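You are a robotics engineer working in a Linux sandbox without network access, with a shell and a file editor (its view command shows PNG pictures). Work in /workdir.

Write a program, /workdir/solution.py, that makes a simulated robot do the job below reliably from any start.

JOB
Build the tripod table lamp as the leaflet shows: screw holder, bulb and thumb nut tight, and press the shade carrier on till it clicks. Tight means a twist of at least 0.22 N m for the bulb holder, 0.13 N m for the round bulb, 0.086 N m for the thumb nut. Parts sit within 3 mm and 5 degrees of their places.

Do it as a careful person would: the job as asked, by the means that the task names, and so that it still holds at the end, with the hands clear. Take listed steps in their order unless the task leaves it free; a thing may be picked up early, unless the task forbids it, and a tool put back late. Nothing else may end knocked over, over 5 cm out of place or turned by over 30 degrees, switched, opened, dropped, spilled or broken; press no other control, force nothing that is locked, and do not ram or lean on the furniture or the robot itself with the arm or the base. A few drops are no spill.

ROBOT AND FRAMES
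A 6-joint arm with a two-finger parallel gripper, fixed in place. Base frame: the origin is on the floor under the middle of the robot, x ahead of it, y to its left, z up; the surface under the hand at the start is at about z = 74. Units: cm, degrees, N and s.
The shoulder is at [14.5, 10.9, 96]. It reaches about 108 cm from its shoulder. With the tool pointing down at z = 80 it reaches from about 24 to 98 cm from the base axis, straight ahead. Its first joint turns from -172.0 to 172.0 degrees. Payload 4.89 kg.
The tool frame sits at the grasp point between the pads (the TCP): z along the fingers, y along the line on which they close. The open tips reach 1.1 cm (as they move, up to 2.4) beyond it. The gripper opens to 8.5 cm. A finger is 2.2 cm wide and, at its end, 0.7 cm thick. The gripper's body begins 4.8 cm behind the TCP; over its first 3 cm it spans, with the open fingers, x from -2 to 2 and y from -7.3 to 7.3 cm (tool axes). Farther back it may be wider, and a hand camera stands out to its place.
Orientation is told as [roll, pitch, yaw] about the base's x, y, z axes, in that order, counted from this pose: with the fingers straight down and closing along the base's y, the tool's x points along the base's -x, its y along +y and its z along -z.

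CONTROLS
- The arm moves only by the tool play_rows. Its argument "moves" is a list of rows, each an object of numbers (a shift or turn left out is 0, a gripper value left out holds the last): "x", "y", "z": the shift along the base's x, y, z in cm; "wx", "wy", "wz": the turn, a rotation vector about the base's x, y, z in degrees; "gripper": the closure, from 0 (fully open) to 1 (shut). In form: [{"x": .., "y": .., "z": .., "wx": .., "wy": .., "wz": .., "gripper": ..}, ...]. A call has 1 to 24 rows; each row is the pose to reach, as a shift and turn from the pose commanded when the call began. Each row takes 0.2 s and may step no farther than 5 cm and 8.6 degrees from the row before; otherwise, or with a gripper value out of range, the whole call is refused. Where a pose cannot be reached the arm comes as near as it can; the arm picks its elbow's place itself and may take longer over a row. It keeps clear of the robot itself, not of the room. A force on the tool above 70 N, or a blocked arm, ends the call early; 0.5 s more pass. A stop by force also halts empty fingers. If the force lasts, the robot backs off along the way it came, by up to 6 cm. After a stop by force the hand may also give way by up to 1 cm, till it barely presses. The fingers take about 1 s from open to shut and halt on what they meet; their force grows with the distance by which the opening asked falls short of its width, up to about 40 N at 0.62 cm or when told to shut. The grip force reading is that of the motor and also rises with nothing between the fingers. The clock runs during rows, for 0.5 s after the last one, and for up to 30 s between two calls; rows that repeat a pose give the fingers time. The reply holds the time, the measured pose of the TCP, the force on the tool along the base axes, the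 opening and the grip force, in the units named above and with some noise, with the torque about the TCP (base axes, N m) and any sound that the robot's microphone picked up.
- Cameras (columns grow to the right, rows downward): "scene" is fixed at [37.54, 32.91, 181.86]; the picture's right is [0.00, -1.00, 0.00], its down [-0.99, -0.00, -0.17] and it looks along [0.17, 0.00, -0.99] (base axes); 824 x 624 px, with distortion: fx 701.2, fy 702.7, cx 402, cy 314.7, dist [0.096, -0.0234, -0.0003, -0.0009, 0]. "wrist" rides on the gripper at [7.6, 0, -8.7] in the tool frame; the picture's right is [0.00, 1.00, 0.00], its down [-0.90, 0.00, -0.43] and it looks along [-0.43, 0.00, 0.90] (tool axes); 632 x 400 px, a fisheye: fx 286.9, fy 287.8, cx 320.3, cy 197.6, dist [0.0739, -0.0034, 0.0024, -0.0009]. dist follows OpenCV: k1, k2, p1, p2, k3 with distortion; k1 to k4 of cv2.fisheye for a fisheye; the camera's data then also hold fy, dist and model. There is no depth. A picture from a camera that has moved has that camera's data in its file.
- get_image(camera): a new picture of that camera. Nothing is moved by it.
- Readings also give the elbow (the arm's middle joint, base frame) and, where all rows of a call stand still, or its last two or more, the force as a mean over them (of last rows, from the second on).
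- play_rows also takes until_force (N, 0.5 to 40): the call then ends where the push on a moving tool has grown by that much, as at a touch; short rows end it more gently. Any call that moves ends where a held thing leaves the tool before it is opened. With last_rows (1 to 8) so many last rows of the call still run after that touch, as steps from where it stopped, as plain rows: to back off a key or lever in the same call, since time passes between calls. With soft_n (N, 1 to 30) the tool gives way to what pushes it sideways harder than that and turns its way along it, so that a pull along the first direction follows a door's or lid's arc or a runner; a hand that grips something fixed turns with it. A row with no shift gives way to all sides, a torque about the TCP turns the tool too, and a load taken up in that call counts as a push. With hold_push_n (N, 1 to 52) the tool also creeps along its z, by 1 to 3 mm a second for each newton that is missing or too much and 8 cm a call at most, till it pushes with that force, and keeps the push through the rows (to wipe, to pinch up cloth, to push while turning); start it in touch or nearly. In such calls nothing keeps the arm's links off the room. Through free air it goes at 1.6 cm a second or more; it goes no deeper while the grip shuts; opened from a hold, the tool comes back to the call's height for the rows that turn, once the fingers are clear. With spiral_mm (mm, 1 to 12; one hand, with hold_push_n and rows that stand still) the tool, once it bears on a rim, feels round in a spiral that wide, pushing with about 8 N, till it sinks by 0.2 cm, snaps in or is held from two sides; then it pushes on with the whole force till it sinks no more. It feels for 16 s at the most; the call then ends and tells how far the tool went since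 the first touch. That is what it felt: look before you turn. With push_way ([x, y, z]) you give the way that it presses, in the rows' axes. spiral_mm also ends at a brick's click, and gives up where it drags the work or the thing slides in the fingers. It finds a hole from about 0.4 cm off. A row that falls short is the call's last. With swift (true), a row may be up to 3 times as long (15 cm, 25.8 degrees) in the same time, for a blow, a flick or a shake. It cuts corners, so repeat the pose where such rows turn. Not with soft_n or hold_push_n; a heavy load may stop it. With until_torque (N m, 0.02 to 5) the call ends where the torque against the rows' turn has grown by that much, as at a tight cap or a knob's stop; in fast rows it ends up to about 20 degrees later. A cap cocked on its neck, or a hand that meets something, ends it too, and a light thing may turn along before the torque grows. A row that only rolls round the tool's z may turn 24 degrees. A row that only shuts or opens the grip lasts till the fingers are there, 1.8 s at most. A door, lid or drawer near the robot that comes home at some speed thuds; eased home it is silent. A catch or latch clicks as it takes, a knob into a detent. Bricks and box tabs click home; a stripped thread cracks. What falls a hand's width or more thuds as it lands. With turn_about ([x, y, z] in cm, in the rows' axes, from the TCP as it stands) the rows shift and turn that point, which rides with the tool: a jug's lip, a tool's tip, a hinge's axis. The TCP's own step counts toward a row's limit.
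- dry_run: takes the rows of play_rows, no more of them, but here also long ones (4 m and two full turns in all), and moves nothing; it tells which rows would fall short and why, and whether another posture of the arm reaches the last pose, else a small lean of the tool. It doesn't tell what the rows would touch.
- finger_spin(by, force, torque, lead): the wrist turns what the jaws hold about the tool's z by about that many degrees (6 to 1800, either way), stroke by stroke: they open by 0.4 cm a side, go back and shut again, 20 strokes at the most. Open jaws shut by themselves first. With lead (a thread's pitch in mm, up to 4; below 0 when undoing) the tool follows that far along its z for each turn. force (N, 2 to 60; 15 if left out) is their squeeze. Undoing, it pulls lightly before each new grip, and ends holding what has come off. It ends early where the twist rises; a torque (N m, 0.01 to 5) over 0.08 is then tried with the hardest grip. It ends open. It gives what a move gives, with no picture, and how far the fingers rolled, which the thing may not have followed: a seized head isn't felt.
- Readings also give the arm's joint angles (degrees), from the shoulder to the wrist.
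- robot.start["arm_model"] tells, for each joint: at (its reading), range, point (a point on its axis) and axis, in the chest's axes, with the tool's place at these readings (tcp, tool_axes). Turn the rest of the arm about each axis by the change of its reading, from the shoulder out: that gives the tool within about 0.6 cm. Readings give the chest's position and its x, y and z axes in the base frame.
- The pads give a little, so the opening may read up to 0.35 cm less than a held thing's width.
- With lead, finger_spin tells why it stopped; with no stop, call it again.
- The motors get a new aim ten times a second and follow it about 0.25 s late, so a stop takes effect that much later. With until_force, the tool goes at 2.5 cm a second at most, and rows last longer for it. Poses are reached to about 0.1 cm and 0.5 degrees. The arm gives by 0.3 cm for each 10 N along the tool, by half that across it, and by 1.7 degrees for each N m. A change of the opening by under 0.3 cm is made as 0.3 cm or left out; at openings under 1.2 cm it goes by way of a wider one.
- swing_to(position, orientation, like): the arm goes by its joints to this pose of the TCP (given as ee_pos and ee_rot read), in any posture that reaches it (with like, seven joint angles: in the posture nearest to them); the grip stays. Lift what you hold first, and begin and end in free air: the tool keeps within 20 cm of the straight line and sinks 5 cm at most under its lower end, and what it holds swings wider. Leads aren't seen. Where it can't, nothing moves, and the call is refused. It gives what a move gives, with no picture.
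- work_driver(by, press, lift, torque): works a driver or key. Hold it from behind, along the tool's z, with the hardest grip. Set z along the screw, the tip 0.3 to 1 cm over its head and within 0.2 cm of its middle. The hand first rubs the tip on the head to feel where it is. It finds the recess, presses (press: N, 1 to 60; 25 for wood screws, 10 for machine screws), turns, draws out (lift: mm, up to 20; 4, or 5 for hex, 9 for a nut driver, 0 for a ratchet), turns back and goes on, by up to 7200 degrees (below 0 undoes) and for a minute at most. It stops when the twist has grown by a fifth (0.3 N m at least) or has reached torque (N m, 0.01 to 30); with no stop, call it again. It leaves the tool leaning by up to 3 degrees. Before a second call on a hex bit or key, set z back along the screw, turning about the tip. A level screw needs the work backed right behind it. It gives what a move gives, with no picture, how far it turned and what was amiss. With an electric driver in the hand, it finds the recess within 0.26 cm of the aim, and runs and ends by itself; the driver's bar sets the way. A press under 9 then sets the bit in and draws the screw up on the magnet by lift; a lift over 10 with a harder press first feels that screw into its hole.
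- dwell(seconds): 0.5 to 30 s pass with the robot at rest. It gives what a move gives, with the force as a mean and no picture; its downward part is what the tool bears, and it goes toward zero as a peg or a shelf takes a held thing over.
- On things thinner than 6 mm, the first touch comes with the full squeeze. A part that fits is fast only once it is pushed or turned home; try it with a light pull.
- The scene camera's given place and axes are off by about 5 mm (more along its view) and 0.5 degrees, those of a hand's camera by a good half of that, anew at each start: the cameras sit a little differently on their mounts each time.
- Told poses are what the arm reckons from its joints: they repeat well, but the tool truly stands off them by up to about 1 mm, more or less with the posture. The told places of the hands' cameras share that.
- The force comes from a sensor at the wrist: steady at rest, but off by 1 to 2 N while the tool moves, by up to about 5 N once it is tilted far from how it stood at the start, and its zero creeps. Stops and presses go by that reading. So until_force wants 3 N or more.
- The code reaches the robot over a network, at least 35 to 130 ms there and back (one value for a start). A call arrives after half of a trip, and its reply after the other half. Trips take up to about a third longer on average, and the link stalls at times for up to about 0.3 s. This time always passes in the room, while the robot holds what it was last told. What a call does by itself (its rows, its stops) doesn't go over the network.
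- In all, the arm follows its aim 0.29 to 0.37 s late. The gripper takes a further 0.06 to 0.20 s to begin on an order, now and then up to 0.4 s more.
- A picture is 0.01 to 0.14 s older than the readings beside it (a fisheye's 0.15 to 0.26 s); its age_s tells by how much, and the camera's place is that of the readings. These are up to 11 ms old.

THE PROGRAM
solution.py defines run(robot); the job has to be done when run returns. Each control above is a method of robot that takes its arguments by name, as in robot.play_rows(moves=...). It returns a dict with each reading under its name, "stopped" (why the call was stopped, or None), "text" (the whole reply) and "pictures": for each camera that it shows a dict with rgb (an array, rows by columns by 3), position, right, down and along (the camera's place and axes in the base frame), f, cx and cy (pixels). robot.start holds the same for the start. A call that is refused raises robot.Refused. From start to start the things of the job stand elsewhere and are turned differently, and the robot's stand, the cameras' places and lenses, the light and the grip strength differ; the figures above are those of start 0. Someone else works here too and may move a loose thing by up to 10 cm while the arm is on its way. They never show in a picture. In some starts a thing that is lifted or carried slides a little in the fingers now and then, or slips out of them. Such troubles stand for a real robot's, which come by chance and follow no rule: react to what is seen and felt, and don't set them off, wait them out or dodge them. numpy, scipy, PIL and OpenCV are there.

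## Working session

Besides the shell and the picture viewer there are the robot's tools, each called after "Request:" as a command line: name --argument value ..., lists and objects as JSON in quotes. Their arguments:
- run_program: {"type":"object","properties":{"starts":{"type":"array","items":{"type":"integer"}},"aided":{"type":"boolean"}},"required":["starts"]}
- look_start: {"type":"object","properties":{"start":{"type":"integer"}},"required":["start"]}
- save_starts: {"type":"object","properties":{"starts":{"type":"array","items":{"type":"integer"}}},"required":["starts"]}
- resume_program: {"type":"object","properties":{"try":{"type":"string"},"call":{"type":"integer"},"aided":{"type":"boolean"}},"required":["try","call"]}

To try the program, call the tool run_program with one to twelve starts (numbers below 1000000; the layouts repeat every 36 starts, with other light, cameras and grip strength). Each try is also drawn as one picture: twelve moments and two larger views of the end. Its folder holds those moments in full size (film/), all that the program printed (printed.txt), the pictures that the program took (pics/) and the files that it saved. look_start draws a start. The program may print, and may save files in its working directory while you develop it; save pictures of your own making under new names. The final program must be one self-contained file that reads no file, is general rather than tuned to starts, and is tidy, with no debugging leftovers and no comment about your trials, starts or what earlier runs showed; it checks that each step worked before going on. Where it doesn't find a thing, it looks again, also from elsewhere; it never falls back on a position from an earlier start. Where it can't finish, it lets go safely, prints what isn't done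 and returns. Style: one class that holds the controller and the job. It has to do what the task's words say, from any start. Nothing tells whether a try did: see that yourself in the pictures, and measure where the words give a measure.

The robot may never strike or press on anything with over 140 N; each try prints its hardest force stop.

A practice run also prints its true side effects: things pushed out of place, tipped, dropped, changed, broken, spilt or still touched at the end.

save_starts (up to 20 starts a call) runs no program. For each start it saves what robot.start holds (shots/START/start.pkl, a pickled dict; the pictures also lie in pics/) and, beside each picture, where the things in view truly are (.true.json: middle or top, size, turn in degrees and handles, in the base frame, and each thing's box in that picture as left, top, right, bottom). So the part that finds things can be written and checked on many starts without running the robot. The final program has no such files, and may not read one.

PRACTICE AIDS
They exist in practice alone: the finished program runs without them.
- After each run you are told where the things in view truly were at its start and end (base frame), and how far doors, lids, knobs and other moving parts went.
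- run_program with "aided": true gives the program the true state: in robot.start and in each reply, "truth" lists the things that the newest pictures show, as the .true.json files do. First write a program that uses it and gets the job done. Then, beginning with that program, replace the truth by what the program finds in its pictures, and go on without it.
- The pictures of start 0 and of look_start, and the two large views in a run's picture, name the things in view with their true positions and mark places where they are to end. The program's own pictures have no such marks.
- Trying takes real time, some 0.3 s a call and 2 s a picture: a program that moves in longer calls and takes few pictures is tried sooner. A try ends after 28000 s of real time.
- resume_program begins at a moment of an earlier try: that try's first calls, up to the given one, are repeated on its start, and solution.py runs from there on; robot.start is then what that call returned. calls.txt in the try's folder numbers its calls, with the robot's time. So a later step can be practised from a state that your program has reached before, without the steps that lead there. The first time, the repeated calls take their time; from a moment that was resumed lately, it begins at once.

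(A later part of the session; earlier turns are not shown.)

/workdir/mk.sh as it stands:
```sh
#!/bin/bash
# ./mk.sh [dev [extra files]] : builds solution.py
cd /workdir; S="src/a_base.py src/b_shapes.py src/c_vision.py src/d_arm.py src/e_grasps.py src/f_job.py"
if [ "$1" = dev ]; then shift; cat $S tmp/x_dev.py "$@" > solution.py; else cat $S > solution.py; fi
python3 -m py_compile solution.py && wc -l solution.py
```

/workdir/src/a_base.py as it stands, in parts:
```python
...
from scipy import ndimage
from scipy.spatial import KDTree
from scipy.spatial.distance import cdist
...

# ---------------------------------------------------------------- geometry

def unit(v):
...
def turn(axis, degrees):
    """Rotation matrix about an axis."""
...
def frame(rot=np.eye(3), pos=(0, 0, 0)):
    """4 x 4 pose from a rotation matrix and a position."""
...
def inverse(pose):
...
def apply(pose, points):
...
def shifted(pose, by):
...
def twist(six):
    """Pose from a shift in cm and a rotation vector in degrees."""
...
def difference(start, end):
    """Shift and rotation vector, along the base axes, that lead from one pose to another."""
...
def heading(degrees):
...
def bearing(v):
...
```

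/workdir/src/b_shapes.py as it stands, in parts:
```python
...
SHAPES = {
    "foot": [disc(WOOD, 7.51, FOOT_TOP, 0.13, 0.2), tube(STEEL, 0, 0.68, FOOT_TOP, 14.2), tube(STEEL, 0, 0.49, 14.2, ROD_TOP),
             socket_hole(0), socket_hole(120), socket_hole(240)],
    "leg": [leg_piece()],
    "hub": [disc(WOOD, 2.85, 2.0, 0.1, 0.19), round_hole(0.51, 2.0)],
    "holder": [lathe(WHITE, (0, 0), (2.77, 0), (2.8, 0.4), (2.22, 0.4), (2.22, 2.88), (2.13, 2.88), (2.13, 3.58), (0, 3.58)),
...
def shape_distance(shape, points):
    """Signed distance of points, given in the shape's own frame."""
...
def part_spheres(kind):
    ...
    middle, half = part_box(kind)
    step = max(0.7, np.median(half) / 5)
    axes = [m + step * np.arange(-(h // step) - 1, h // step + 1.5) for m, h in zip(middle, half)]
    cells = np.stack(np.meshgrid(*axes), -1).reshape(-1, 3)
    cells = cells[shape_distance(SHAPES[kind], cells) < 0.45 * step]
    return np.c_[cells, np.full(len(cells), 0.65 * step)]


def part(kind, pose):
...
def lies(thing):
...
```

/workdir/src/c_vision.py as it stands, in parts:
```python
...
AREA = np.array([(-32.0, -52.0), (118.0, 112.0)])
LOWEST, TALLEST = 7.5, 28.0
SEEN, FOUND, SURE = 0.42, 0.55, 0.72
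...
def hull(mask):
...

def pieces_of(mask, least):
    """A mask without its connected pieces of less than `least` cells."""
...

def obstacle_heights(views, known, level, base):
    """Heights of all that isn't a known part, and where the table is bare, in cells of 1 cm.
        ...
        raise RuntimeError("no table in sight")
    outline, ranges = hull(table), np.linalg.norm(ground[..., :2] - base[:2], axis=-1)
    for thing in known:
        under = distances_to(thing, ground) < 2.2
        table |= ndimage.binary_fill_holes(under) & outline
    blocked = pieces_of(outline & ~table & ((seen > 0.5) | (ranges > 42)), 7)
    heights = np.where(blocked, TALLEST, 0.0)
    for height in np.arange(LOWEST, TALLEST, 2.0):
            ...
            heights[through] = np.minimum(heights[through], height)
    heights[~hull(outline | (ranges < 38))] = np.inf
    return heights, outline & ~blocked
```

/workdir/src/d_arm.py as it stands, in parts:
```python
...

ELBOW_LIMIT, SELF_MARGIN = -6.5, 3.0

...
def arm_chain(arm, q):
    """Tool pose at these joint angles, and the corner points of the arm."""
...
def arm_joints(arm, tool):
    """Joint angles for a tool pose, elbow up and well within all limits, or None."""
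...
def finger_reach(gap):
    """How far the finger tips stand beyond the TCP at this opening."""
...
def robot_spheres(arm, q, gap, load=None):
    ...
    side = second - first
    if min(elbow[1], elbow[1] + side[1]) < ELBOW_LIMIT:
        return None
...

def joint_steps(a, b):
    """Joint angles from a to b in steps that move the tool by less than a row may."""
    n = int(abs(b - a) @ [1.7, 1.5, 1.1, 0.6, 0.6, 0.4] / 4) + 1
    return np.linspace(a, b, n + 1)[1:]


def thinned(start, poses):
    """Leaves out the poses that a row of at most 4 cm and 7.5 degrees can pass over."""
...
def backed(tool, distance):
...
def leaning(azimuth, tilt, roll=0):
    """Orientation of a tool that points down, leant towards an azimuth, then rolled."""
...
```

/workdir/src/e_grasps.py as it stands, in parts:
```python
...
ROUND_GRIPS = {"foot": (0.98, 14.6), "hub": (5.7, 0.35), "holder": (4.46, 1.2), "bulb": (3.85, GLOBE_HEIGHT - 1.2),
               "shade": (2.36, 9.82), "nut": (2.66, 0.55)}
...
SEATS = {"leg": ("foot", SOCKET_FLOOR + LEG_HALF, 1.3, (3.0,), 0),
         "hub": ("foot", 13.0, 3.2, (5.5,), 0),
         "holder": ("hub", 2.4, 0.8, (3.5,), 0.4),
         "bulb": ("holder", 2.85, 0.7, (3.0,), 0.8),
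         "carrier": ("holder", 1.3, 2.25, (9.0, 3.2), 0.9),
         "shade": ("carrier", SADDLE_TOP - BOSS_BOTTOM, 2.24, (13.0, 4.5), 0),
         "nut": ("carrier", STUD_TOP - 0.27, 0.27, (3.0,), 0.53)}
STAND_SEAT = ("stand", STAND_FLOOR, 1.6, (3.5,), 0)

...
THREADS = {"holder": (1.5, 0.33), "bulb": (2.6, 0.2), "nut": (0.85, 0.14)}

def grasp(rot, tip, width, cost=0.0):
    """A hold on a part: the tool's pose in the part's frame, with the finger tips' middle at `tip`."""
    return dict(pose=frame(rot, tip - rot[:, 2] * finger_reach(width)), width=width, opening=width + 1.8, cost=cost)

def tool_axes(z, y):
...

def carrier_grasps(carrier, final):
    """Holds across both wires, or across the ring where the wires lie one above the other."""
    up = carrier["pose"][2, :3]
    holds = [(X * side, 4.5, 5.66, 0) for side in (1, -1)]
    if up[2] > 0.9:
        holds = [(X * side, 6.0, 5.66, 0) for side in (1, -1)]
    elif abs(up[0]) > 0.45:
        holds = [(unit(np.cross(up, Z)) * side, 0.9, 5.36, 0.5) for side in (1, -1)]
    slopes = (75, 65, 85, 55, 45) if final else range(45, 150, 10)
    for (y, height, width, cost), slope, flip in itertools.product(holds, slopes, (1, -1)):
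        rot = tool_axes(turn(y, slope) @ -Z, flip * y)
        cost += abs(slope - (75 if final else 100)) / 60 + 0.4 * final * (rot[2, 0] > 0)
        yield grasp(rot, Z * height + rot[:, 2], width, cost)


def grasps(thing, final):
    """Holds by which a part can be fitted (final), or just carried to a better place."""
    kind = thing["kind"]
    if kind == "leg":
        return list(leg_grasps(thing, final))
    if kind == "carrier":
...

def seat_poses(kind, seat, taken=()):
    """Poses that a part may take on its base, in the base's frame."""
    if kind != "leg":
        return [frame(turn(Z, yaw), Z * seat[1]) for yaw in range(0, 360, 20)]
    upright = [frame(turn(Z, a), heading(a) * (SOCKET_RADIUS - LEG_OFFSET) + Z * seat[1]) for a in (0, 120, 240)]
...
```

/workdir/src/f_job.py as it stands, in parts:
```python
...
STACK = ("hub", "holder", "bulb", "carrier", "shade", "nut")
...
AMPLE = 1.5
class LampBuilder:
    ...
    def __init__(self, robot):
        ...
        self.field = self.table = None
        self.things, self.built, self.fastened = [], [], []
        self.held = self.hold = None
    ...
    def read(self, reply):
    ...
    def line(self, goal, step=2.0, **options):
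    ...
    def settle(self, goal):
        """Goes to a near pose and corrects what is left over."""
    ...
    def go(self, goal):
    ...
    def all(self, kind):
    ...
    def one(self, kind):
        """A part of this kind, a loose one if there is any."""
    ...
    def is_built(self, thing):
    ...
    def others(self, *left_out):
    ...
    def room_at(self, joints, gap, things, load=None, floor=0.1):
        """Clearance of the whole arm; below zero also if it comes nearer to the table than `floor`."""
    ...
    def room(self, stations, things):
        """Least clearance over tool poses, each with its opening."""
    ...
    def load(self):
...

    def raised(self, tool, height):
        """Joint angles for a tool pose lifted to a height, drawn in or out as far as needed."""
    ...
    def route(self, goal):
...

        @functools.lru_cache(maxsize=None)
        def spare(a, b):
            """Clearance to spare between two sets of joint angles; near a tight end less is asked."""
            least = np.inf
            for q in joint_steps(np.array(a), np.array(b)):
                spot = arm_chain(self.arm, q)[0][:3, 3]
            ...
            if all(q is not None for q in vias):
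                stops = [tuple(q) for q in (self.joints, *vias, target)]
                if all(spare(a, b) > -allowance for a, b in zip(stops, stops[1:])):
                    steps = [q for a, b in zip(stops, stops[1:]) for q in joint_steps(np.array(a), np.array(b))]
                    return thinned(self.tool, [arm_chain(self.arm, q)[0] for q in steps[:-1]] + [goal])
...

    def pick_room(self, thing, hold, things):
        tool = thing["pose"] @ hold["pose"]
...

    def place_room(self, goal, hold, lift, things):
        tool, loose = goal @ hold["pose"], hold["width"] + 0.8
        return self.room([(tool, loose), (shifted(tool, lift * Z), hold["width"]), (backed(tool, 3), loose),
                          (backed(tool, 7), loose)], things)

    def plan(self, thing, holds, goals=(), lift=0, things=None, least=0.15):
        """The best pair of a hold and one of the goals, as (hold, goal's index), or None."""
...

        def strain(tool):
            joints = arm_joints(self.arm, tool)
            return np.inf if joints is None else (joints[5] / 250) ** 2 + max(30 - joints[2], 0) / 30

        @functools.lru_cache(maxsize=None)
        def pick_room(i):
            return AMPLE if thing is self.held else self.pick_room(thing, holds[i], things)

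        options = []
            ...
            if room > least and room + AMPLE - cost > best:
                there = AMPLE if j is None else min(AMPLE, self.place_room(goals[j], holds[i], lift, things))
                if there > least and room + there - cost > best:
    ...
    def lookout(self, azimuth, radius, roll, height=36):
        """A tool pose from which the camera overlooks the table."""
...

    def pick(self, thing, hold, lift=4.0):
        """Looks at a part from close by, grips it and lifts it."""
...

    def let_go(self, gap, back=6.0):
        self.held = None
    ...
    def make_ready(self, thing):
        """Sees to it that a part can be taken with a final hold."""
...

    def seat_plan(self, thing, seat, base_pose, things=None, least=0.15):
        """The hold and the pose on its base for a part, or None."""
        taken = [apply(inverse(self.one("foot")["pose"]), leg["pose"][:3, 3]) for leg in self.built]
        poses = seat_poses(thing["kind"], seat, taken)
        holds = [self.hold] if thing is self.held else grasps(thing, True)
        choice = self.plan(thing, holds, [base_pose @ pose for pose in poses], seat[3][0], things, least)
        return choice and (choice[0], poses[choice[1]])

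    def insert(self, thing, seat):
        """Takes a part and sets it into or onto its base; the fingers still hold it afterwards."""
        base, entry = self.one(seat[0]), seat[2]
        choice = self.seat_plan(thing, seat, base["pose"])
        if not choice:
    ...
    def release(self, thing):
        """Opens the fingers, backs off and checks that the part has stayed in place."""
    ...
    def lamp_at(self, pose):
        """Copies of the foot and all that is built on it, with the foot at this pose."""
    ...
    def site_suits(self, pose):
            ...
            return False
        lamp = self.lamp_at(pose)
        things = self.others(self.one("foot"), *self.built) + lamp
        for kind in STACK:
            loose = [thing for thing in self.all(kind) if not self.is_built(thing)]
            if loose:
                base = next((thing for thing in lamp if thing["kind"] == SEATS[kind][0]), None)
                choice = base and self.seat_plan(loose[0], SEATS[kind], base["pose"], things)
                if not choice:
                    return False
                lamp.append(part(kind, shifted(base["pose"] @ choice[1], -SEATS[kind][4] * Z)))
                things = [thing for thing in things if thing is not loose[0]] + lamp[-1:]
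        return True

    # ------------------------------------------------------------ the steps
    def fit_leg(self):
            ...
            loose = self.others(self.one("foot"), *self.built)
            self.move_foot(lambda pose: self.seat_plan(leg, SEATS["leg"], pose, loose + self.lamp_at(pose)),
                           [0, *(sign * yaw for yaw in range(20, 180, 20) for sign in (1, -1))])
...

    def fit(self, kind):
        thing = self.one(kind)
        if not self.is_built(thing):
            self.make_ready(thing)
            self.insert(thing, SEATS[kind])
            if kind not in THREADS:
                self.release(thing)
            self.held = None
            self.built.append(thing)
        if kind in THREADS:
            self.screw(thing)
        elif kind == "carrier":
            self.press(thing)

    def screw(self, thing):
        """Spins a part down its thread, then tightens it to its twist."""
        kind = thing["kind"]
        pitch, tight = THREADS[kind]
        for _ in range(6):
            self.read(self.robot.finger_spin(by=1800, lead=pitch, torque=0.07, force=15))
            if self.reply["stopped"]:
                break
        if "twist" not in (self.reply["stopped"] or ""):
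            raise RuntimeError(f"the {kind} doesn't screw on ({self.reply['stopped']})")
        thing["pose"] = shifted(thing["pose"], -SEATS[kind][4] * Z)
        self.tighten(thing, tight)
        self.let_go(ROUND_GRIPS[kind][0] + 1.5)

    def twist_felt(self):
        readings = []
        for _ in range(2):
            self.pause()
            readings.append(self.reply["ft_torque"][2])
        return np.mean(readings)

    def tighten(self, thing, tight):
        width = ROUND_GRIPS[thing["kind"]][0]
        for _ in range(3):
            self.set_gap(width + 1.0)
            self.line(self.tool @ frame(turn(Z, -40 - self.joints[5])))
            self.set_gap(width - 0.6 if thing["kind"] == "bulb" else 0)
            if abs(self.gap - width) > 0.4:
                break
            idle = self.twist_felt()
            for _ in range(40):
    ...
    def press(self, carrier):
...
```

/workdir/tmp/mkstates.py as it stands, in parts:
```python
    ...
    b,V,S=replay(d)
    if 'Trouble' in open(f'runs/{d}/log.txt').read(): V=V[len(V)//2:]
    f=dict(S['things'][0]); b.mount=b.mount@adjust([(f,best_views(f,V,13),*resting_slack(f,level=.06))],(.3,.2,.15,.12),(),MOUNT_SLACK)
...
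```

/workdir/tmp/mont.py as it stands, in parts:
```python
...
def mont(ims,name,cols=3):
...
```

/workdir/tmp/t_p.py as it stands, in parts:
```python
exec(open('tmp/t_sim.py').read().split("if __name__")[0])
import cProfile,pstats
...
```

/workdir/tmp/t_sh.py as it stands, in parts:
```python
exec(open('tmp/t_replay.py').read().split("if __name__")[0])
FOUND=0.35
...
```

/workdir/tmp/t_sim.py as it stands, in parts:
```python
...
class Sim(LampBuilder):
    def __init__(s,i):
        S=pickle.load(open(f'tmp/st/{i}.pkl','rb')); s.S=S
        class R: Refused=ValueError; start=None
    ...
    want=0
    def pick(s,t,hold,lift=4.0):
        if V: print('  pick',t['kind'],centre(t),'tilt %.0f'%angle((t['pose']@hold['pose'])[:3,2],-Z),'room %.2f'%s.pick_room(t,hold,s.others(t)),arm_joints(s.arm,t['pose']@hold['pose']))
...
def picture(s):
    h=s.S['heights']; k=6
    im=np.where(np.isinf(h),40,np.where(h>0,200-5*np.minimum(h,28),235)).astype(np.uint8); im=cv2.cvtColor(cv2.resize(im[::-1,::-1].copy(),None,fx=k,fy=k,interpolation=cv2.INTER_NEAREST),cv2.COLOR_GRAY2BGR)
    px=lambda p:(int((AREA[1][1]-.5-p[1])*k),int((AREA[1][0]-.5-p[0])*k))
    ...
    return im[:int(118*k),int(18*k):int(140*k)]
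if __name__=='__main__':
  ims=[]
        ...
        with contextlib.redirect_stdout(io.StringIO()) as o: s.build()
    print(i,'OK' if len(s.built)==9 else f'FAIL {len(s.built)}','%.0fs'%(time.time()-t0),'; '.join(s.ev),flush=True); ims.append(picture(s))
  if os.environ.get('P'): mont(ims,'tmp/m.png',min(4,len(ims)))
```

```bash
cd /workdir
python3 - <<'E'
import re
def sub(p,a,b):
    s=open(p).read(); assert a in s,(p,a); open(p,'w').write(s.replace(a,b))
sub('src/d_arm.py','ELBOW_LIMIT, SELF_MARGIN = -6.5, 3.0','BODY_CORNER, SELF_MARGIN = (14.0, -6.5), 3.0')
sub('src/d_arm.py','if min(elbow[1], elbow[1] + side[1]) < ELBOW_LIMIT:','if any((end[:2] < BODY_CORNER).all() for end in (elbow, elbow + side)):')
sub('src/c_vision.py','''    blocked = pieces_of(outline & ~table & ((seen > 0.5) | (ranges > 42)), 7)
''','''    blocked = pieces_of(ndimage.binary_opening(outline & ~table & ((seen > 0.5) | (ranges > 42)), np.ones((2, 2))), 7)
''')
sub('src/c_vision.py','''    heights[~hull(outline''','''    lean_back(heights, base)
    heights[~hull(outline''')
sub('src/c_vision.py','''def obstacle_heights(''','''def lean_back(heights, base):
    """Lowers the front of leaflets: tall things that lean away from a long, straight edge facing the robot."""
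    labels, _ = ndimage.label(pieces_of(heights > 0.5 * TALLEST, 200))
    for label in range(1, labels.max() + 1):
        cells = np.argwhere(labels == label) + AREA[0] - base[:2]
        edges = []
        for back in bearing(cells.mean(0)) + np.arange(-60, 60.0):
            depths = cells @ heading(back)[:2]
            fronts = np.arange(depths.min(), depths.max(), 0.25)
            before, at, behind = (np.searchsorted(np.sort(depths), fronts + k) for k in (-2, 0, 2))
            lengths = (behind - 2 * at + before) / 2
            edges.append((lengths.max(), depths - fronts[lengths.argmax()]))
        length, depths = max(edges, key=lambda edge: edge[0])
        if length > 27:
            slope = np.where(depths > -1.5, np.maximum(LOWEST, LEAFLET_SLOPE * (depths + 1)), TALLEST)
            heights[labels == label] = np.minimum(heights[labels == label], slope)


def obstacle_heights(''')
sub('src/c_vision.py','LOWEST, TALLEST = 7.5, 28.0','LOWEST, TALLEST, LEAFLET_SLOPE = 7.5, 28.0, 1.85')
s=open('src/e_grasps.py').read()
a=s.index('def carrier_grasps'); b=s.index('def grasps(')
s=s[:a]+'''def carrier_grasps(carrier, final):
    """Holds across both wires, or across the ring where the wires lie one above the other."""
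    up = carrier["pose"][2, :3]
    roll = np.degrees(np.arcsin(np.clip(up[0], -1, 1))) * np.sign(up[1])
    if not lies(carrier):
        holds = [(X, 6.0, 1.0, 5.66, 0)]
    elif abs(roll) > 32:
        holds = [(unit(np.cross(up, Z)), 0.9, 1.0, 5.36, 0)]
    else:
        holds = [(heading(-share * roll), height, 0.6 + abs(share * roll) / 35, 5.28 * heading(share * roll)[0] + 0.38, share)
                 for share, height in ((0, 4.5), (0.25, 3.3), (0.5, 3.3), (0.65, 2.6))]
    slopes = (75, 65, 85, 55, 45) if final else range(45, 150, 10)
    for (y, height, past, width, cost), slope, side, flip in itertools.product(holds, slopes, (1, -1), (1, -1)):
        rot = tool_axes(turn(side * y, slope) @ -Z, flip * y)
        awkward = abs(slope - (75 if final else 100)) / 60 + 0.4 * final * (rot[2, 0] > 0)
        if rot[:, 2] @ up < -0.1:
            yield grasp(rot, Z * height + past * rot[:, 2], width, cost + awkward, 1.4)


'''+s[b:]
s=s.replace('''def grasp(rot, tip, width, cost=0.0):''','''def grasp(rot, tip, width, cost=0.0, play=1.8):''').replace("opening=width + 1.8","opening=width + play")
s=s.replace('''def seat_poses(kind, seat, taken=()):
    """Poses that a part may take on its base, in the base's frame."""
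    if kind != "leg":
        return [frame(turn(Z, yaw), Z * seat[1]) for yaw in range(0, 360, 20)]''','''def seat_poses(kind, seat, foot_yaw=0, taken=()):
    """Poses that a part may take on its base, in the base's frame, in which the foot is turned by `foot_yaw`."""
    if kind != "leg":
        return [frame(turn(Z, foot_yaw + yaw), Z * seat[1]) for yaw in SEAT_YAWS.get(kind, range(0, 360, 20))]''')
s=s.replace('''STAND_SEAT = (''','''SEAT_YAWS = {"carrier": range(30, 360, 60), "shade": range(60, 360, 120)}
STAND_SEAT = (''')
open('src/e_grasps.py','w').write(s)
p='src/f_job.py'
sub(p,'''    def seat_plan(self, thing, seat, base_pose, things=None, least=0.15):
        """The hold and the pose on its base for a part, or None."""
        taken = [apply(inverse(self.one("foot")["pose"]), leg["pose"][:3, 3]) for leg in self.built]
        poses = seat_poses(thing["kind"], seat, taken)
        holds = [self.hold] if thing is self.held else grasps(thing, True)
        choice = self.plan(thing, holds, [base_pose @ pose for pose in poses], seat[3][0], things, least)
''','''    def seat_plan(self, thing, seat, things):
        """The hold and the pose on its base for a part among these things, or None."""
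        foot, base = (next((t["pose"] for t in things if t["kind"] == kind), None) for kind in ("foot", seat[0]))
        if base is None:
            raise RuntimeError(f"the {seat[0]} wasn't found")
        taken = [apply(inverse(self.one("foot")["pose"]), leg["pose"][:3, 3]) for leg in self.built]
        poses = seat_poses(thing["kind"], seat, bearing(foot[:3, 0]) - bearing(base[:3, 0]), taken)
        holds = [self.hold] if thing is self.held else grasps(thing, True)
        choice = self.plan(thing, holds, [base @ pose for pose in poses], seat[3][0], things)
''')
sub(p,'choice = self.seat_plan(thing, seat, base["pose"])','choice = self.seat_plan(thing, seat, self.things)')
sub(p,'self.seat_plan(leg, SEATS["leg"], pose, loose + self.lamp_at(pose))','self.seat_plan(leg, SEATS["leg"], loose + self.lamp_at(pose))')
sub(p,'''        lamp = self.lamp_at(pose)
        things = self.others(self.one("foot"), *self.built) + lamp
        for kind in STACK:
            loose = [thing for thing in self.all(kind) if not self.is_built(thing)]
            if loose:
                base = next((thing for thing in lamp if thing["kind"] == SEATS[kind][0]), None)
                choice = base and self.seat_plan(loose[0], SEATS[kind], base["pose"], things)
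                if not choice:
                    return False
                lamp.append(part(kind, shifted(base["pose"] @ choice[1], -SEATS[kind][4] * Z)))
                things = [thing for thing in things if thing is not loose[0]] + lamp[-1:]
        return True
''','''        things, stages = self.others(self.one("foot"), *self.built) + self.lamp_at(pose), []
        for thing in map(self.one, STACK):
            if not self.is_built(thing):
                seat = SEATS[thing["kind"]]
                stages.append((thing, seat, things))
                base = next(other["pose"] for other in things if other["kind"] == seat[0])
                fitted = part(thing["kind"], base @ seat_poses(thing["kind"], seat)[0] @ frame(pos=-seat[4] * Z))
                things = [fitted if other is thing else other for other in things]
        return all(self.seat_plan(*stage) for stage in reversed(stages))
''')
sub(p,'''        def strain(tool):
            joints = arm_joints(self.arm, tool)
            return np.inf if joints is None else (joints[5] / 250) ** 2 + max(30 - joints[2], 0) / 30

        @functools.lru_cache(maxsize=None)
        def pick_room(i):
            return AMPLE if thing is self.held else self.pick_room(thing, holds[i], things)
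''','''        @remembered
        def strain(tool):
            joints = arm_joints(self.arm, tool)
            return np.inf if joints is None else (joints[5] / 250) ** 2 + max(30 - joints[2], 0) / 30

        @remembered
        def pick_room(i):
            return AMPLE if thing is self.held else self.pick_room(thing, holds[i], things)

        @remembered
        def place_room(tool, width):
            return self.room([(tool, width + 0.8), (shifted(tool, lift * Z), width), (backed(tool, 3), width + 0.8),
                              (backed(tool, 7), width + 0.8)], things)
''')
sub(p,'min(AMPLE, self.place_room(goals[j], holds[i], lift, things))','min(AMPLE, place_room(goals[j] @ holds[i]["pose"], holds[i]["width"]))')
sub(p,'''    def place_room(self, goal, hold, lift, things):
        tool, loose = goal @ hold["pose"], hold["width"] + 0.8
        return self.room([(tool, loose), (shifted(tool, lift * Z), hold["width"]), (backed(tool, 3), loose),
                          (backed(tool, 7), loose)], things)

''','')
sub(p,'''        @functools.lru_cache(maxsize=None)
        def spare(a, b):''','''        @remembered
        def spare(a, b):''')
sub(p,'for q in joint_steps(np.array(a), np.array(b)):','for q in joint_steps(a, b):')
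sub(p,'stops = [tuple(q) for q in (self.joints, *vias, target)]','stops = [self.joints, *vias, target]')
sub(p,'for q in joint_steps(np.array(a), np.array(b))]','for q in joint_steps(a, b)]')
sub('src/a_base.py','''# ---------------------------------------------------------------- geometry
''','''def remembered(function):
    """Keeps a function's results for arguments that are numbers or arrays."""
    results = {}

    def wrapper(*arguments):
        key = tuple((np.round(argument, 3) + 0.0).tobytes() for argument in arguments)
        if key not in results:
            results[key] = function(*arguments)
        return results[key]
    return wrapper


# ---------------------------------------------------------------- geometry
''')
sub('tmp/t_sim.py',"im=np.where(np.isinf(h),40,np.where(h>0,200-5*np.minimum(h,28),235))","im=np.where(np.isinf(h),40,np.where(h>0,200-5*np.minimum(h,28),np.where(s.table,245,215)))")
E
cat > tmp/rechart.py <<'E'
exec(open('tmp/t_replay.py').read().split("if __name__")[0])
for i in map(int,sys.argv[1:]):
    st=pickle.load(open(f'tmp/st/{i}.pkl','rb')); d=st['run']; b,V,S=replay(d)
    if 'Trouble' in open(f'runs/{d}/log.txt').read(): V=V[len(V)//2:]
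    b.things=st['things']; h,b.table=obstacle_heights(V,b.things,74.,b.arm['base']); b.field=ndimage.distance_transform_edt(h[..., None] <= np.arange(50)) - 0.6
    st.update(field=b.field.astype(np.float16),table=b.table,heights=h); pickle.dump(st,open(f'tmp/st/{i}.pkl','wb'))
E
(python3 tmp/rechart.py $(seq 0 17) & python3 tmp/rechart.py $(seq 18 35); wait)
cat > tmp/t_d.py <<'E'
exec(open('tmp/t_sim.py').read().split("if __name__")[0])
ims=[]
for i in range(36):
    im=picture(Sim(i)).copy(); cv2.putText(im,str(i),(10,60),0,2,(0,255,255),4); ims.append(cv2.resize(im,None,fx=.36,fy=.36,interpolation=cv2.INTER_AREA))
mont(ims,'tmp/m.png',8)
E
python3 tmp/t_d.py
```

```text
(no output)
```

View /workdir/tmp/m.png

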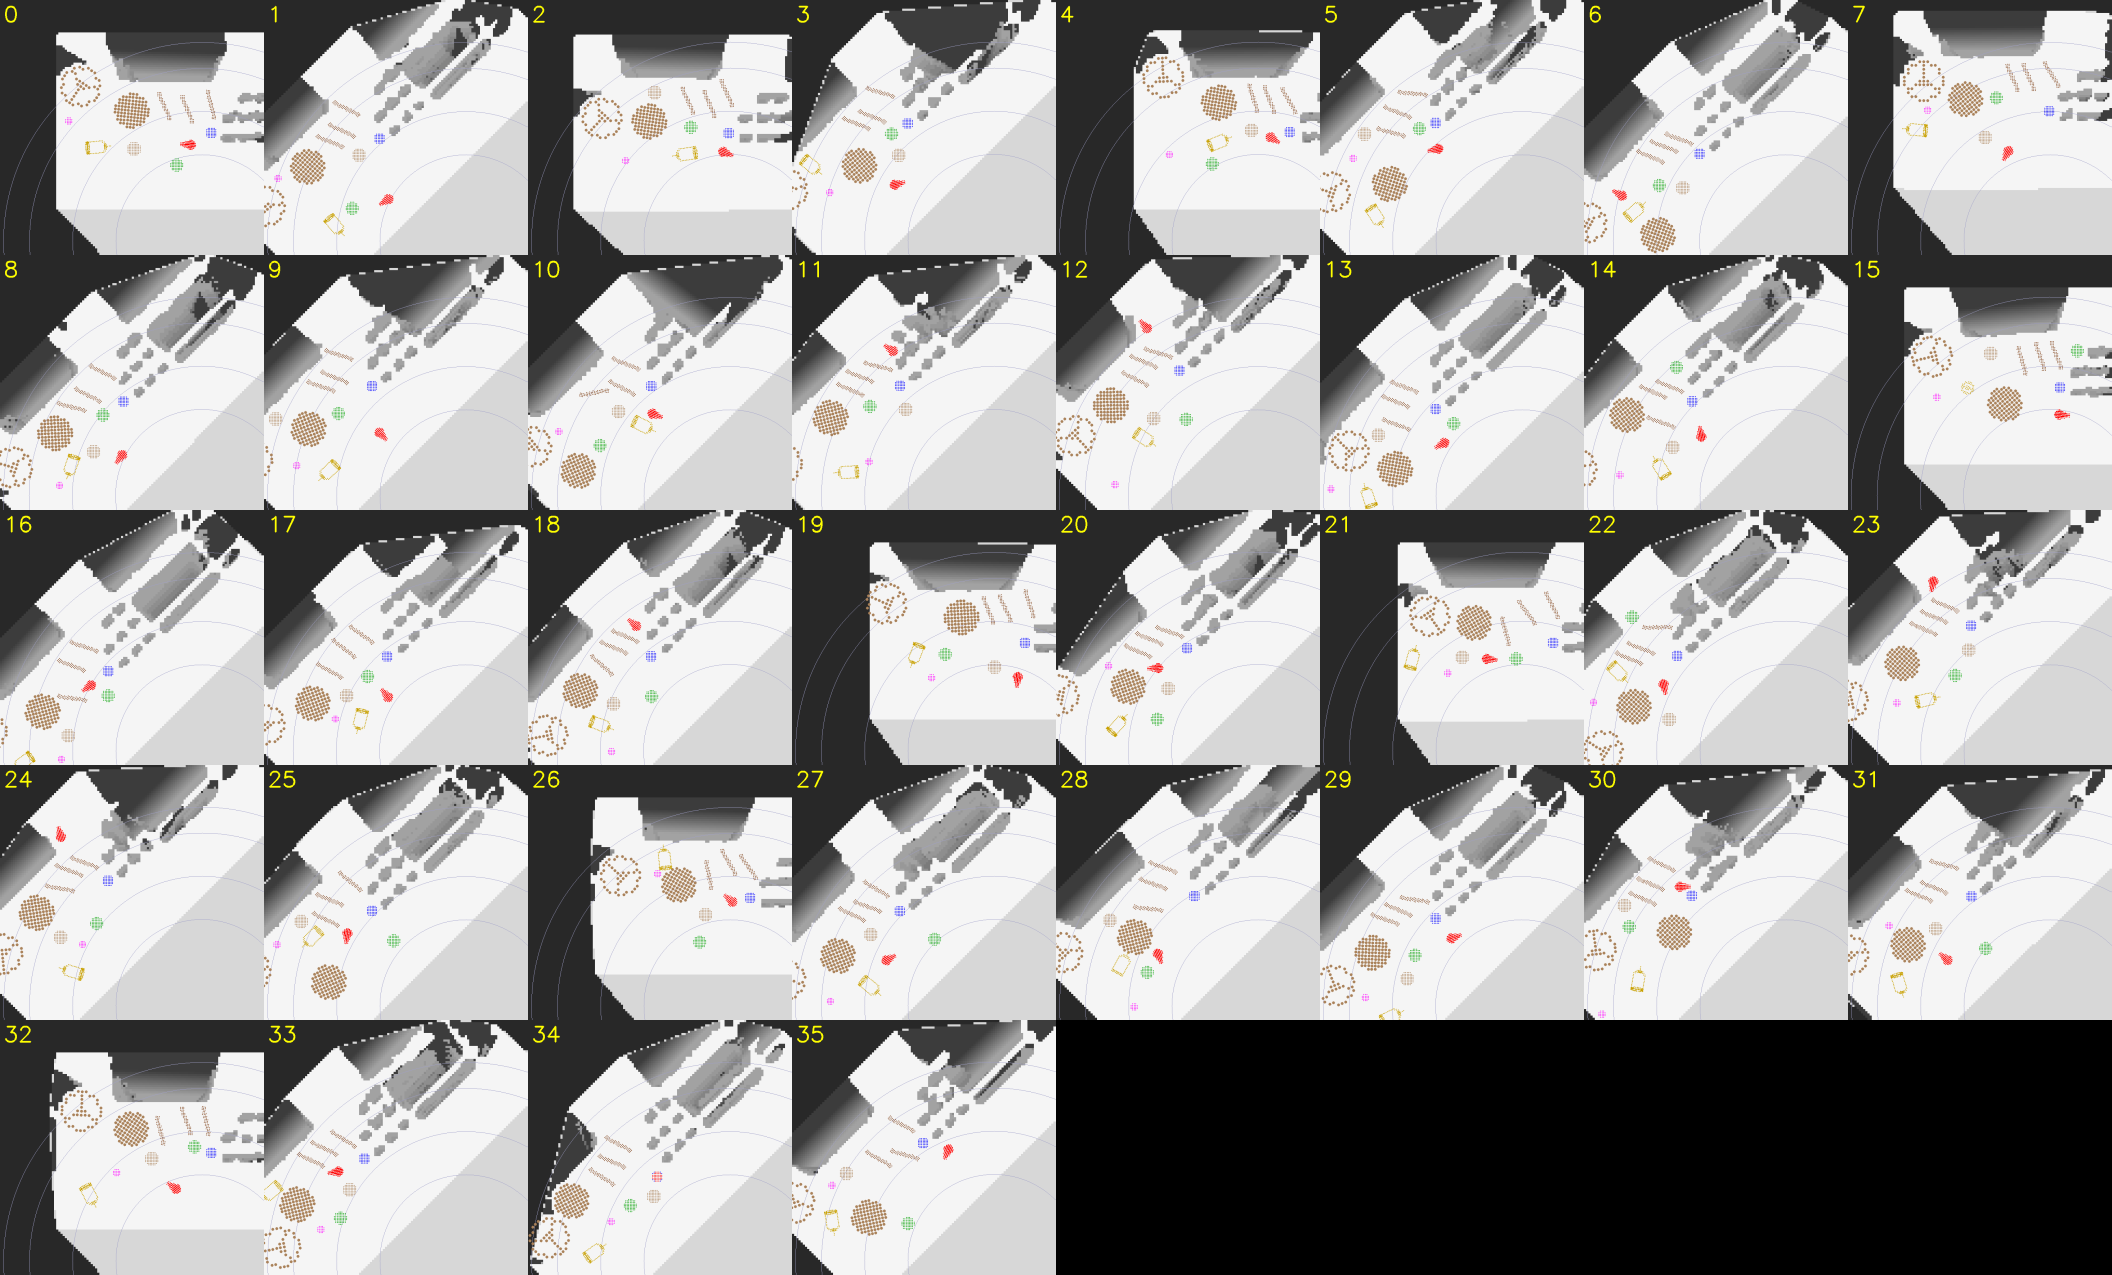

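```bash
cd /workdir && cat > tmp/sub.py <<'E'
def sub(p,a,b):
    p=p if '/' in p else {'a':'src/a_base.py','b':'src/b_shapes.py','c':'src/c_vision.py','d':'src/d_arm.py','e':'src/e_grasps.py','f':'src/f_job.py','x':'tmp/x_dev.py'}[p]
    s=open(p).read(); assert s.count(a)>=1,(p,a); open(p,'w').write(s.replace(a,b))
def between(p,a,b,new):
    p=p if '/' in p else {'a':'src/a_base.py','b':'src/b_shapes.py','c':'src/c_vision.py','d':'src/d_arm.py','e':'src/e_grasps.py','f':'src/f_job.py','x':'tmp/x_dev.py'}[p]
    s=open(p).read(); i=s.index(a); j=s.index(b,i+1); open(p,'w').write(s[:i]+new+s[j:])
E
python3 - <<'E'
exec(open('tmp/sub.py').read())
sub('c','''def pieces_of(''','''def rectangle(mask):
    corners = cv2.boxPoints(cv2.minAreaRect(np.argwhere(mask)[:, ::-1].astype(np.int32)))
    return cv2.fillConvexPoly(np.zeros(mask.shape, np.uint8), corners.round().astype(np.int32), 1) > 0


def pieces_of(''')
sub('c','''    outline, ranges = hull(table), np.linalg.norm(ground[..., :2] - base[:2], axis=-1)
''','''    ranges = np.linalg.norm(ground[..., :2] - base[:2], axis=-1)
    outline = hull(table | ndimage.binary_erosion(rectangle(table)) & (ranges > 75))
''')
E
(python3 tmp/rechart.py $(seq 0 17) & python3 tmp/rechart.py $(seq 18 35); wait)
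cat > tmp/simall.sh <<'E'
#!/bin/bash
cd /workdir; export OMP_NUM_THREADS=1 OPENBLAS_NUM_THREADS=1
echo ${@:-$(seq 0 35)} | tr ' ' '\n' | xargs -P2 -I{} sh -c "timeout ${T:-40} python3 tmp/t_sim.py {} 2>&1 | tail -1 | grep . || echo {} timeout" | sort -n
E
chmod +x tmp/simall.sh; tmp/simall.sh
```

```text
0 OK 5s foot 0/-60; relay nut 5; foot 5/0
1 OK 6s foot 0/120; relay nut 15; foot 19/0
2 FAIL 7 5s foot 0/-40; foot 3/40; ** no free way for the arm
3 OK 7s relay leg 0; foot 0/60; foot 11/0
4 OK 5s foot 0/-80
5 OK 5s foot 4/20; foot 2/0
6 OK 6s foot 9/0
7 OK 6s foot 0/100; relay carrier 0; foot 28/0
8 OK 5s foot 0/40; foot 0/-80
9 OK 5s foot 0/20; foot 0/-60; foot 29/0
10 OK 7s foot 0/-20; foot 0/100; foot 2/0
11 OK 5s foot 0/-80; relay bulb 13; foot 7/0
12 OK 6s foot 0/-40; foot 0/-120; foot 4/0
13 FAIL 7 5s foot 7/0; ** no free way for the arm
14 OK 6s foot 4/0; foot 0/-100; foot 3/0
15 OK 5s foot 0/-20; relay holder 7; foot 4/0
16 OK 6s foot 0/-40; foot 0/120; relay carrier 0; foot 3/0
17 FAIL 8 5s foot 0/-60; foot 2/0; ** no free way for the arm
18 OK 5s foot 1/20; foot 0/-60
19 OK 5s foot 0/20; foot 0/40
20 OK 7s foot 0/-20; foot 0/-20; foot 26/0^
21 FAIL 7 5s foot 5/-20; ** no free way for the arm
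22 OK 7s foot 0/-80; relay holder 17; relay nut 21; foot 22/0
23 FAIL 8 6s foot 0/-100; relay bulb 0; foot 4/0; ** no free way for the arm
24 OK 6s foot 0/40; foot 0/120; relay bulb 26; foot 17/0
25 OK 8s foot 0/60; foot 2/20; relay shade 30; relay nut 15; foot 9/0
26 FAIL 7 7s foot 5/0; foot 0/20; foot 19/0; ** no free way for the arm
27 OK 6s foot 0/20; foot 0/-40; foot 3/0
28 OK 5s foot 0/-40^
29 OK 8s foot 0/-20; foot 5/40; foot 6/0
30 OK 5s foot 0/20; relay leg 0; relay nut 9
31 OK 7s foot 0/-80; foot 13/0
32 OK 5s foot 0/20; foot 0/-60
33 OK 7s foot 0/-40; foot 0/120; relay carrier 26; foot 39/0^
34 OK 6s foot 0/60; foot 0/120; foot 3/0
35 OK 6s foot 0/60; foot 3/0
```

```bash
cd /workdir && python3 - <<'E'
exec(open('tmp/sub.py').read())
sub('a','from scipy.spatial import KDTree','from scipy.sparse import csgraph\nfrom scipy.spatial import KDTree')
sub('b','''    step = max(0.7, np.median(half) / 5)''','''    step = max(0.7, np.median(half) / 6)''')
sub('b','''    cells = cells[shape_distance(SHAPES[kind], cells) < 0.45 * step]
    return np.c_[cells, np.full(len(cells), 0.65 * step)]''','''    outside = np.maximum(shape_distance(SHAPES[kind], cells), 0)
    return np.c_[cells, 0.65 * step - 0.7 * outside][outside < 0.45 * step]''')
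sub('d','''def joint_steps(a, b):
    """Joint angles from a to b in steps that move the tool by less than a row may."""
    n = int(abs(b - a) @ [1.7, 1.5, 1.1, 0.6, 0.6, 0.4] / 4) + 1
    return np.linspace(a, b, n + 1)[1:]
''','''def joint_distance(a, b):
    """The most, in cm, that the tool can travel between two sets of joint angles."""
    return abs(b - a) @ [1.7, 1.5, 1.1, 0.6, 0.6, 0.4]


def joint_steps(a, b):
    """Joint angles from a to b in steps that move the tool by less than a row may."""
    return np.linspace(a, b, int(joint_distance(a, b) / 4) + 2)[1:]


def cheapest_path(lengths, surcharge):
    """Nodes on the cheapest way from node 0 to node 1; a link's surcharge is worked out only when it is wanted."""
    priced = set()
    while True:
        total, before = csgraph.dijkstra(lengths, indices=0, return_predecessors=True)
        if total[1] == np.inf:
            return None
        path = [1]
        while path[0]:
            path.insert(0, before[path[0]])
        links = list(zip(path, path[1:]))
        unpriced = [link for link in links[-1:] + links if link not in priced]
        if not unpriced:
            return path
        priced.add(unpriced[0])
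        lengths[unpriced[0]] += surcharge(*unpriced[0])
''')
between('f','    def raised(self','    def pick_room(self','''    def waypoints(self, goal):
        """Poses by which a move may go: over and behind its two ends, and high over the table between them."""
        for end in (self.tool, goal):
            outward = heading(bearing(end[:3, 3] - self.arm["base"]))
            aside = np.cross(Z, outward)
            yield from (backed(end, 7), shifted(end, 5 * Z))
            for height, shift in itertools.product((12, 21.5, 28, 35, 42), (0 * Z, -9 * outward, -18 * outward, 7 * outward,
                                                                           10 * aside, -10 * aside)):
                if self.level + height > end[2, 3] - 6:
                    yield shifted(end, shift + Z * max(self.level + height - end[2, 3], 0))
        first, last = (bearing(end[:3, 3] - self.arm["base"]) for end in (self.tool, goal))
        for azimuth, radius, height in itertools.product(np.linspace(first, last, 3), (40, 52, 66), (34, 45)):
            yield self.lookout(azimuth, radius, 0, height)

    def route(self, goal):
        """Tool poses that lead to a goal over everything in the way, or None."""
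        things, load = self.others(self.held), self.load()
        nodes = [self.joints] + [arm_joints(self.arm, pose) for pose in (goal, *self.waypoints(goal))]
        if nodes[1] is None:
            return None
        nodes = np.array([q for q in nodes if q is not None])
        spots = np.array([arm_chain(self.arm, q)[0][:3, 3] for q in nodes])

        @remembered
        def room(q):
            return max(self.room_at(q, self.gap, things, load, -0.4), -3)

        def surcharge(a, b):
            """Nothing for ample room all the way, much for scant room; near a tight end less is asked."""
            charge = 0
            for q in joint_steps(nodes[a], nodes[b])[::-1]:
                ranges = np.linalg.norm(spots[:2] - arm_chain(self.arm, q)[0][:3, 3], axis=1)
                ends = np.array([room(nodes[0]), room(nodes[1])])
                if room(q) < min(0.5, *(ends - 0.2 + (0.04 + 0.15 * np.maximum(-ends, 0)) * ranges)):
                    return np.inf
                charge = max(charge, 100 * (min(AMPLE, *(ends + 0.12 * ranges)) - room(q)))
            return charge

        lengths = joint_distance(nodes, nodes[:, None]) + 12
        high = spots[:, 2] > self.level + (11 if self.held else 21)
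        lengths[(cdist(spots[:, :2], spots[:, :2]) > 11) & ~np.outer(high, high)] = np.inf
        path = cheapest_path(lengths, surcharge)
        if path is None:
            return None
        steps = [q for a, b in zip(path, path[1:]) for q in joint_steps(nodes[a], nodes[b])]
        return thinned(self.tool, [arm_chain(self.arm, q)[0] for q in steps[:-1]] + [goal])

''')
sub('tmp/t_sim.py',"'%.0fs'%(time.time()-t0),'; '","'%.0fs'%(time.time()-t0),s.rows,'rows','; '")
E
tmp/simall.sh
```

```text
0 OK 6s 1005 rows foot 0/-60; relay nut 5; foot 5/0
1 OK 7s 1053 rows foot 0/120; relay nut 15; foot 19/0
2 OK 7s 856 rows foot 0/-40; foot 3/40
3 OK 7s 973 rows relay leg 0; foot 0/60; foot 11/0
4 OK 6s 786 rows foot 0/-80
5 OK 9s 940 rows foot 4/20; foot 2/0
6 OK 7s 842 rows foot 9/0
7 OK 8s 996 rows foot 0/100; relay carrier 0; foot 28/0
8 OK 7s 904 rows foot 0/40; foot 0/-80
9 OK 6s 1020 rows foot 0/20; foot 0/-60; foot 28/0
10 OK 8s 938 rows foot 0/-20; foot 0/100; foot 2/0
11 OK 6s 955 rows foot 0/-80; relay bulb 13; foot 7/0
12 OK 6s 1004 rows foot 0/-40; foot 0/-120; foot 4/0
13 OK 7s 836 rows foot 7/0
14 OK 7s 885 rows foot 4/0; foot 0/-100; foot 3/0
15 OK 7s 1016 rows foot 0/-20; relay holder 7; foot 4/0
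16 OK 8s 940 rows foot 0/-40; foot 0/120; relay carrier 0; foot 3/0
17 OK 8s 886 rows foot 0/-60; foot 2/0
18 OK 7s 828 rows foot 1/20; foot 0/-60
19 OK 7s 880 rows foot 0/20; foot 0/40
20 OK 8s 1013 rows foot 0/-20; foot 0/-20; foot 26/0^
21 OK 7s 789 rows foot 5/-20
22 OK 8s 997 rows foot 0/-80; relay holder 17; relay nut 22; foot 24/0
23 FAIL 7 6s 922 rows foot 0/-100; relay bulb 0; foot 4/0; ** no free way for the arm
24 OK 7s 1037 rows foot 0/40; foot 0/120; relay bulb 26; foot 17/0
25 OK 10s 1060 rows foot 0/60; foot 2/20; relay shade 30; relay nut 15; foot 10/0
26 OK 11s 847 rows foot 3/0; foot 0/-40; foot 20/0
27 OK 7s 976 rows foot 0/20; foot 0/-40; foot 3/0
28 OK 5s 862 rows foot 0/-40
29 OK 7s 869 rows foot 0/-20; foot 5/40; foot 6/0
30 OK 6s 983 rows foot 0/20; relay leg 0; relay nut 9
31 OK 7s 918 rows foot 0/-80; foot 13/0
32 OK 5s 930 rows foot 0/20; foot 0/-60
33 OK 8s 1159 rows foot 0/-40; foot 0/120; relay carrier 26; foot 39/0^
34 OK 7s 868 rows foot 0/60; foot 0/120; foot 3/0
35 OK 8s 789 rows foot 0/60; foot 3/0
```

```bash
cd /workdir && python3 - <<'E'
exec(open('tmp/sub.py').read())
between('f','    def pick(self','    def let_go(self','''    def approach(self, thing, hold):
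        """Looks at a part from close by and brings the open fingers round it."""
        if abs(self.gap - hold["opening"]) > 0.3:
            self.set_gap(hold["opening"])
        self.go(backed(thing["pose"] @ hold["pose"], 6))
        if not self.refit(thing, [self.look()]):
            raise RuntimeError(f"the {thing['kind']} isn't where it was")
        tool = thing["pose"] @ hold["pose"]
        self.line(backed(tool, 3))
        if not self.line(tool, 0.4, until_force=6):
            self.line(backed(tool, 6))
            raise RuntimeError(f"the fingers met something on the way to the {thing['kind']}")
        self.settle(tool)

    def grip(self, kind, width):
        """Shuts the fingers, gently on the bulb, and checks that the part is between them."""
        self.set_gap(width - 0.55 if kind == "bulb" else 0)
        if not -0.4 < self.gap - width < 0.3:
            self.let_go(width + 1.5)
            raise RuntimeError(f"the fingers missed the {kind}")

    def pick(self, thing, hold, lift=4.0):
        self.approach(thing, hold)
        self.grip(thing["kind"], hold["width"])
        offset = (inverse(self.tool) @ thing["pose"] @ hold["pose"])[:3, 3] * [1, 0, 1]
        self.held, self.hold = thing, dict(hold, pose=hold["pose"] @ frame(pos=-offset), gap=self.gap, rest=thing["pose"])
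        self.line(shifted(self.tool, lift * Z), 1.0)

''')
between('f','    def fit(self','    def twist_felt','''    def fit(self, kind):
        thing = self.one(kind)
        if not self.is_built(thing):
            self.make_ready(thing)
            self.insert(thing, SEATS[kind])
            if kind in THREADS:
                self.centre_on(thing)
            else:
                self.release(thing)
            self.built.append(thing)
        elif kind in THREADS:
            choice = self.plan(thing, grasps(thing, True))
            if not choice:
                raise RuntimeError(f"there is no room to turn the {kind}")
            self.approach(thing, choice[0])
        if kind in THREADS:
            self.screw(thing)
        elif kind == "carrier":
            self.press(thing)

    def centre_on(self, thing):
        """Loosens the grip on a part that has just been set on, and puts the tool on that part's axis."""
        width, low = ROUND_GRIPS[thing["kind"]]
        self.held = None
        self.set_gap(width + 1.0)
        thing["pose"] = frame(turn(Z, bearing(thing["pose"][:3, 0])), thing["pose"][:3, 3])
        rot = leaning(bearing(-self.tool[:3, 0]), 0)
        self.settle(frame(rot, thing["pose"][:3, 3] + Z * (low + finger_reach(width))))

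    def screw(self, thing):
        """Spins a part down its thread, then tightens it to its twist."""
        kind = thing["kind"]
        (pitch, tight), (width, low) = THREADS[kind], ROUND_GRIPS[kind]
        try:
            for _ in range(5):
                self.read(self.robot.finger_spin(by=1800, lead=pitch, torque=0.07, force=15))
                if self.reply["stopped"]:
                    break
            if "twist" not in (self.reply["stopped"] or ""):
                raise RuntimeError(f"the {kind} doesn't screw on ({self.reply['stopped']})")
            thing["pose"] = frame(thing["pose"][:3, :3], self.tool[:3, 3] - Z * (low + finger_reach(width)))
            self.tighten(thing, tight)
        finally:
            self.let_go(width + 1.5)

''')
sub('f','''            self.set_gap(width - 0.6 if thing["kind"] == "bulb" else 0)
            if abs(self.gap - width) > 0.4:
                break
''','''            self.grip(thing["kind"], width)
''')
sub('f',"self.things, self.built, self.fastened = [], [], []","self.things, self.built = [], []")
sub('x',"def pick(s,t,hold,lift=4.0):","""def centre_on(s,t):
        a=s.tool; super().centre_on(t); s.log('centre',difference(a,s.tool))
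    def pick(s,t,hold,lift=4.0):""")
E
./mk.sh dev
```

```text
1795 solution.py
```

Request:
run_program --starts '[0,7]' --aided true

```text
start 0: the program ran to its end; ended at 2174 s after 1112 calls; force stops 0; side effects: none; picture: runs/035_start0/film.png
truly, at the start (base frame, cm): lamp foot middle [66.3, 32.4, 82.1], turned -66.0 degrees; lamp leg middle [68.3, 17.3, 74.7], turned -88.0 degrees; lamp leg middle [66.9, 6.8, 74.7], turned -90.0 degrees; lamp leg middle [69.1, -4.3, 74.7], turned -98.0 degrees; lamp hub middle [48.6, 31.4, 75.0], turned -42.0 degrees; drum shade middle [77.4, 56.0, 79.3], turned 176.0 degrees; bulb holder middle [41.1, 11.6, 75.8], turned 0.0 degrees; round bulb middle [50.6, 6.4, 75.5], turned 42.0 degrees; shade carrier middle [49.5, 47.7, 75.8], turned 8.0 degrees; thumb nut middle [61.6, 61.4, 75.2], turned 57.0 degrees; block letter middle [53.0, -12.5, 77.4], turned -90.0 degrees; block letter middle [53.0, -20.5, 77.4], turned -90.0 degrees; bulb stand middle [56.0, -4.5, 75.0], turned -90.0 degrees; block letter middle [62.0, -12.5, 77.4], turned -90.0 degrees; block letter middle [53.0, -28.5, 77.4], turned -90.0 degrees; block letter middle [62.0, -20.5, 77.4], turned -90.0 degrees
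truly, at the end (base frame, cm): lamp foot middle [70.6, 30.9, 82.1], turned -133.0 degrees; lamp leg middle [68.2, 33.3, 81.6], turned -43.0 degrees; lamp leg middle [69.8, 27.6, 81.6], turned 77.0 degrees; lamp hub middle [70.6, 31.0, 88.0], turned -51.0 degrees; drum shade middle [70.6, 31.0, 95.3], turned 169.0 degrees; bulb holder middle [70.6, 30.9, 90.8], turned -31.0 degrees; round bulb middle [70.6, 30.9, 94.4], turned -150.0 degrees; shade carrier middle [70.6, 30.9, 95.4], turned 48.0 degrees; thumb nut middle [70.6, 30.9, 101.7], turned -58.0 degrees
Trouble: there is no room to fit the leg.
Trouble: the leg doesn't go on.
Trouble: the nut doesn't go on.
Trouble: the nut doesn't go on.
Trouble: the nut doesn't go on.
The lamp is built.
real 1011 s cpu 39 s mem 325 MB

start 7: the program ran to its end; ended at 1262 s after 546 calls; force stops 0; side effects: none; picture: runs/035_start7/film.png
truly, at the start (base frame, cm): lamp foot middle [71.6, 39.1, 82.1], turned 9.0 degrees; lamp leg middle [81.4, 17.5, 74.7], turned -88.0 degrees; lamp leg middle [81.8, 10.0, 74.7], turned -88.0 degrees; lamp leg middle [83.0, -0.7, 74.7], turned -80.0 degrees; lamp hub middle [53.9, 30.1, 75.0], turned -54.0 degrees; drum shade middle [80.0, 58.5, 79.3], turned -90.0 degrees; bulb holder middle [72.2, 25.0, 75.8], turned -4.0 degrees; round bulb middle [46.4, 20.0, 75.5], turned 108.0 degrees; shade carrier middle [57.6, 62.8, 75.8], turned 171.0 degrees; thumb nut middle [66.6, 56.7, 75.2], turned -66.0 degrees
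truly, at the end (base frame, cm): lamp foot middle [44.0, 44.1, 82.1], turned 121.0 degrees; lamp leg middle [41.1, 45.8, 81.6], turned -29.0 degrees; lamp leg middle [47.0, 45.8, 81.6], turned -149.0 degrees; lamp leg middle [44.1, 40.7, 81.6], turned -88.0 degrees; lamp hub middle [44.1, 44.1, 88.0], turned -65.0 degrees; drum shade middle [44.1, 44.0, 95.3], turned -166.0 degrees; bulb holder middle [44.0, 44.1, 90.8], turned -13.0 degrees; round bulb middle [44.0, 44.1, 94.4], turned 146.0 degrees; shade carrier middle [44.0, 44.1, 95.4], turned 74.0 degrees; thumb nut middle [44.0, 44.1, 101.7], turned -154.0 degrees
Trouble: there is no room to fit the leg.
The lamp is built.
real 547 s cpu 34 s mem 262 MB
```

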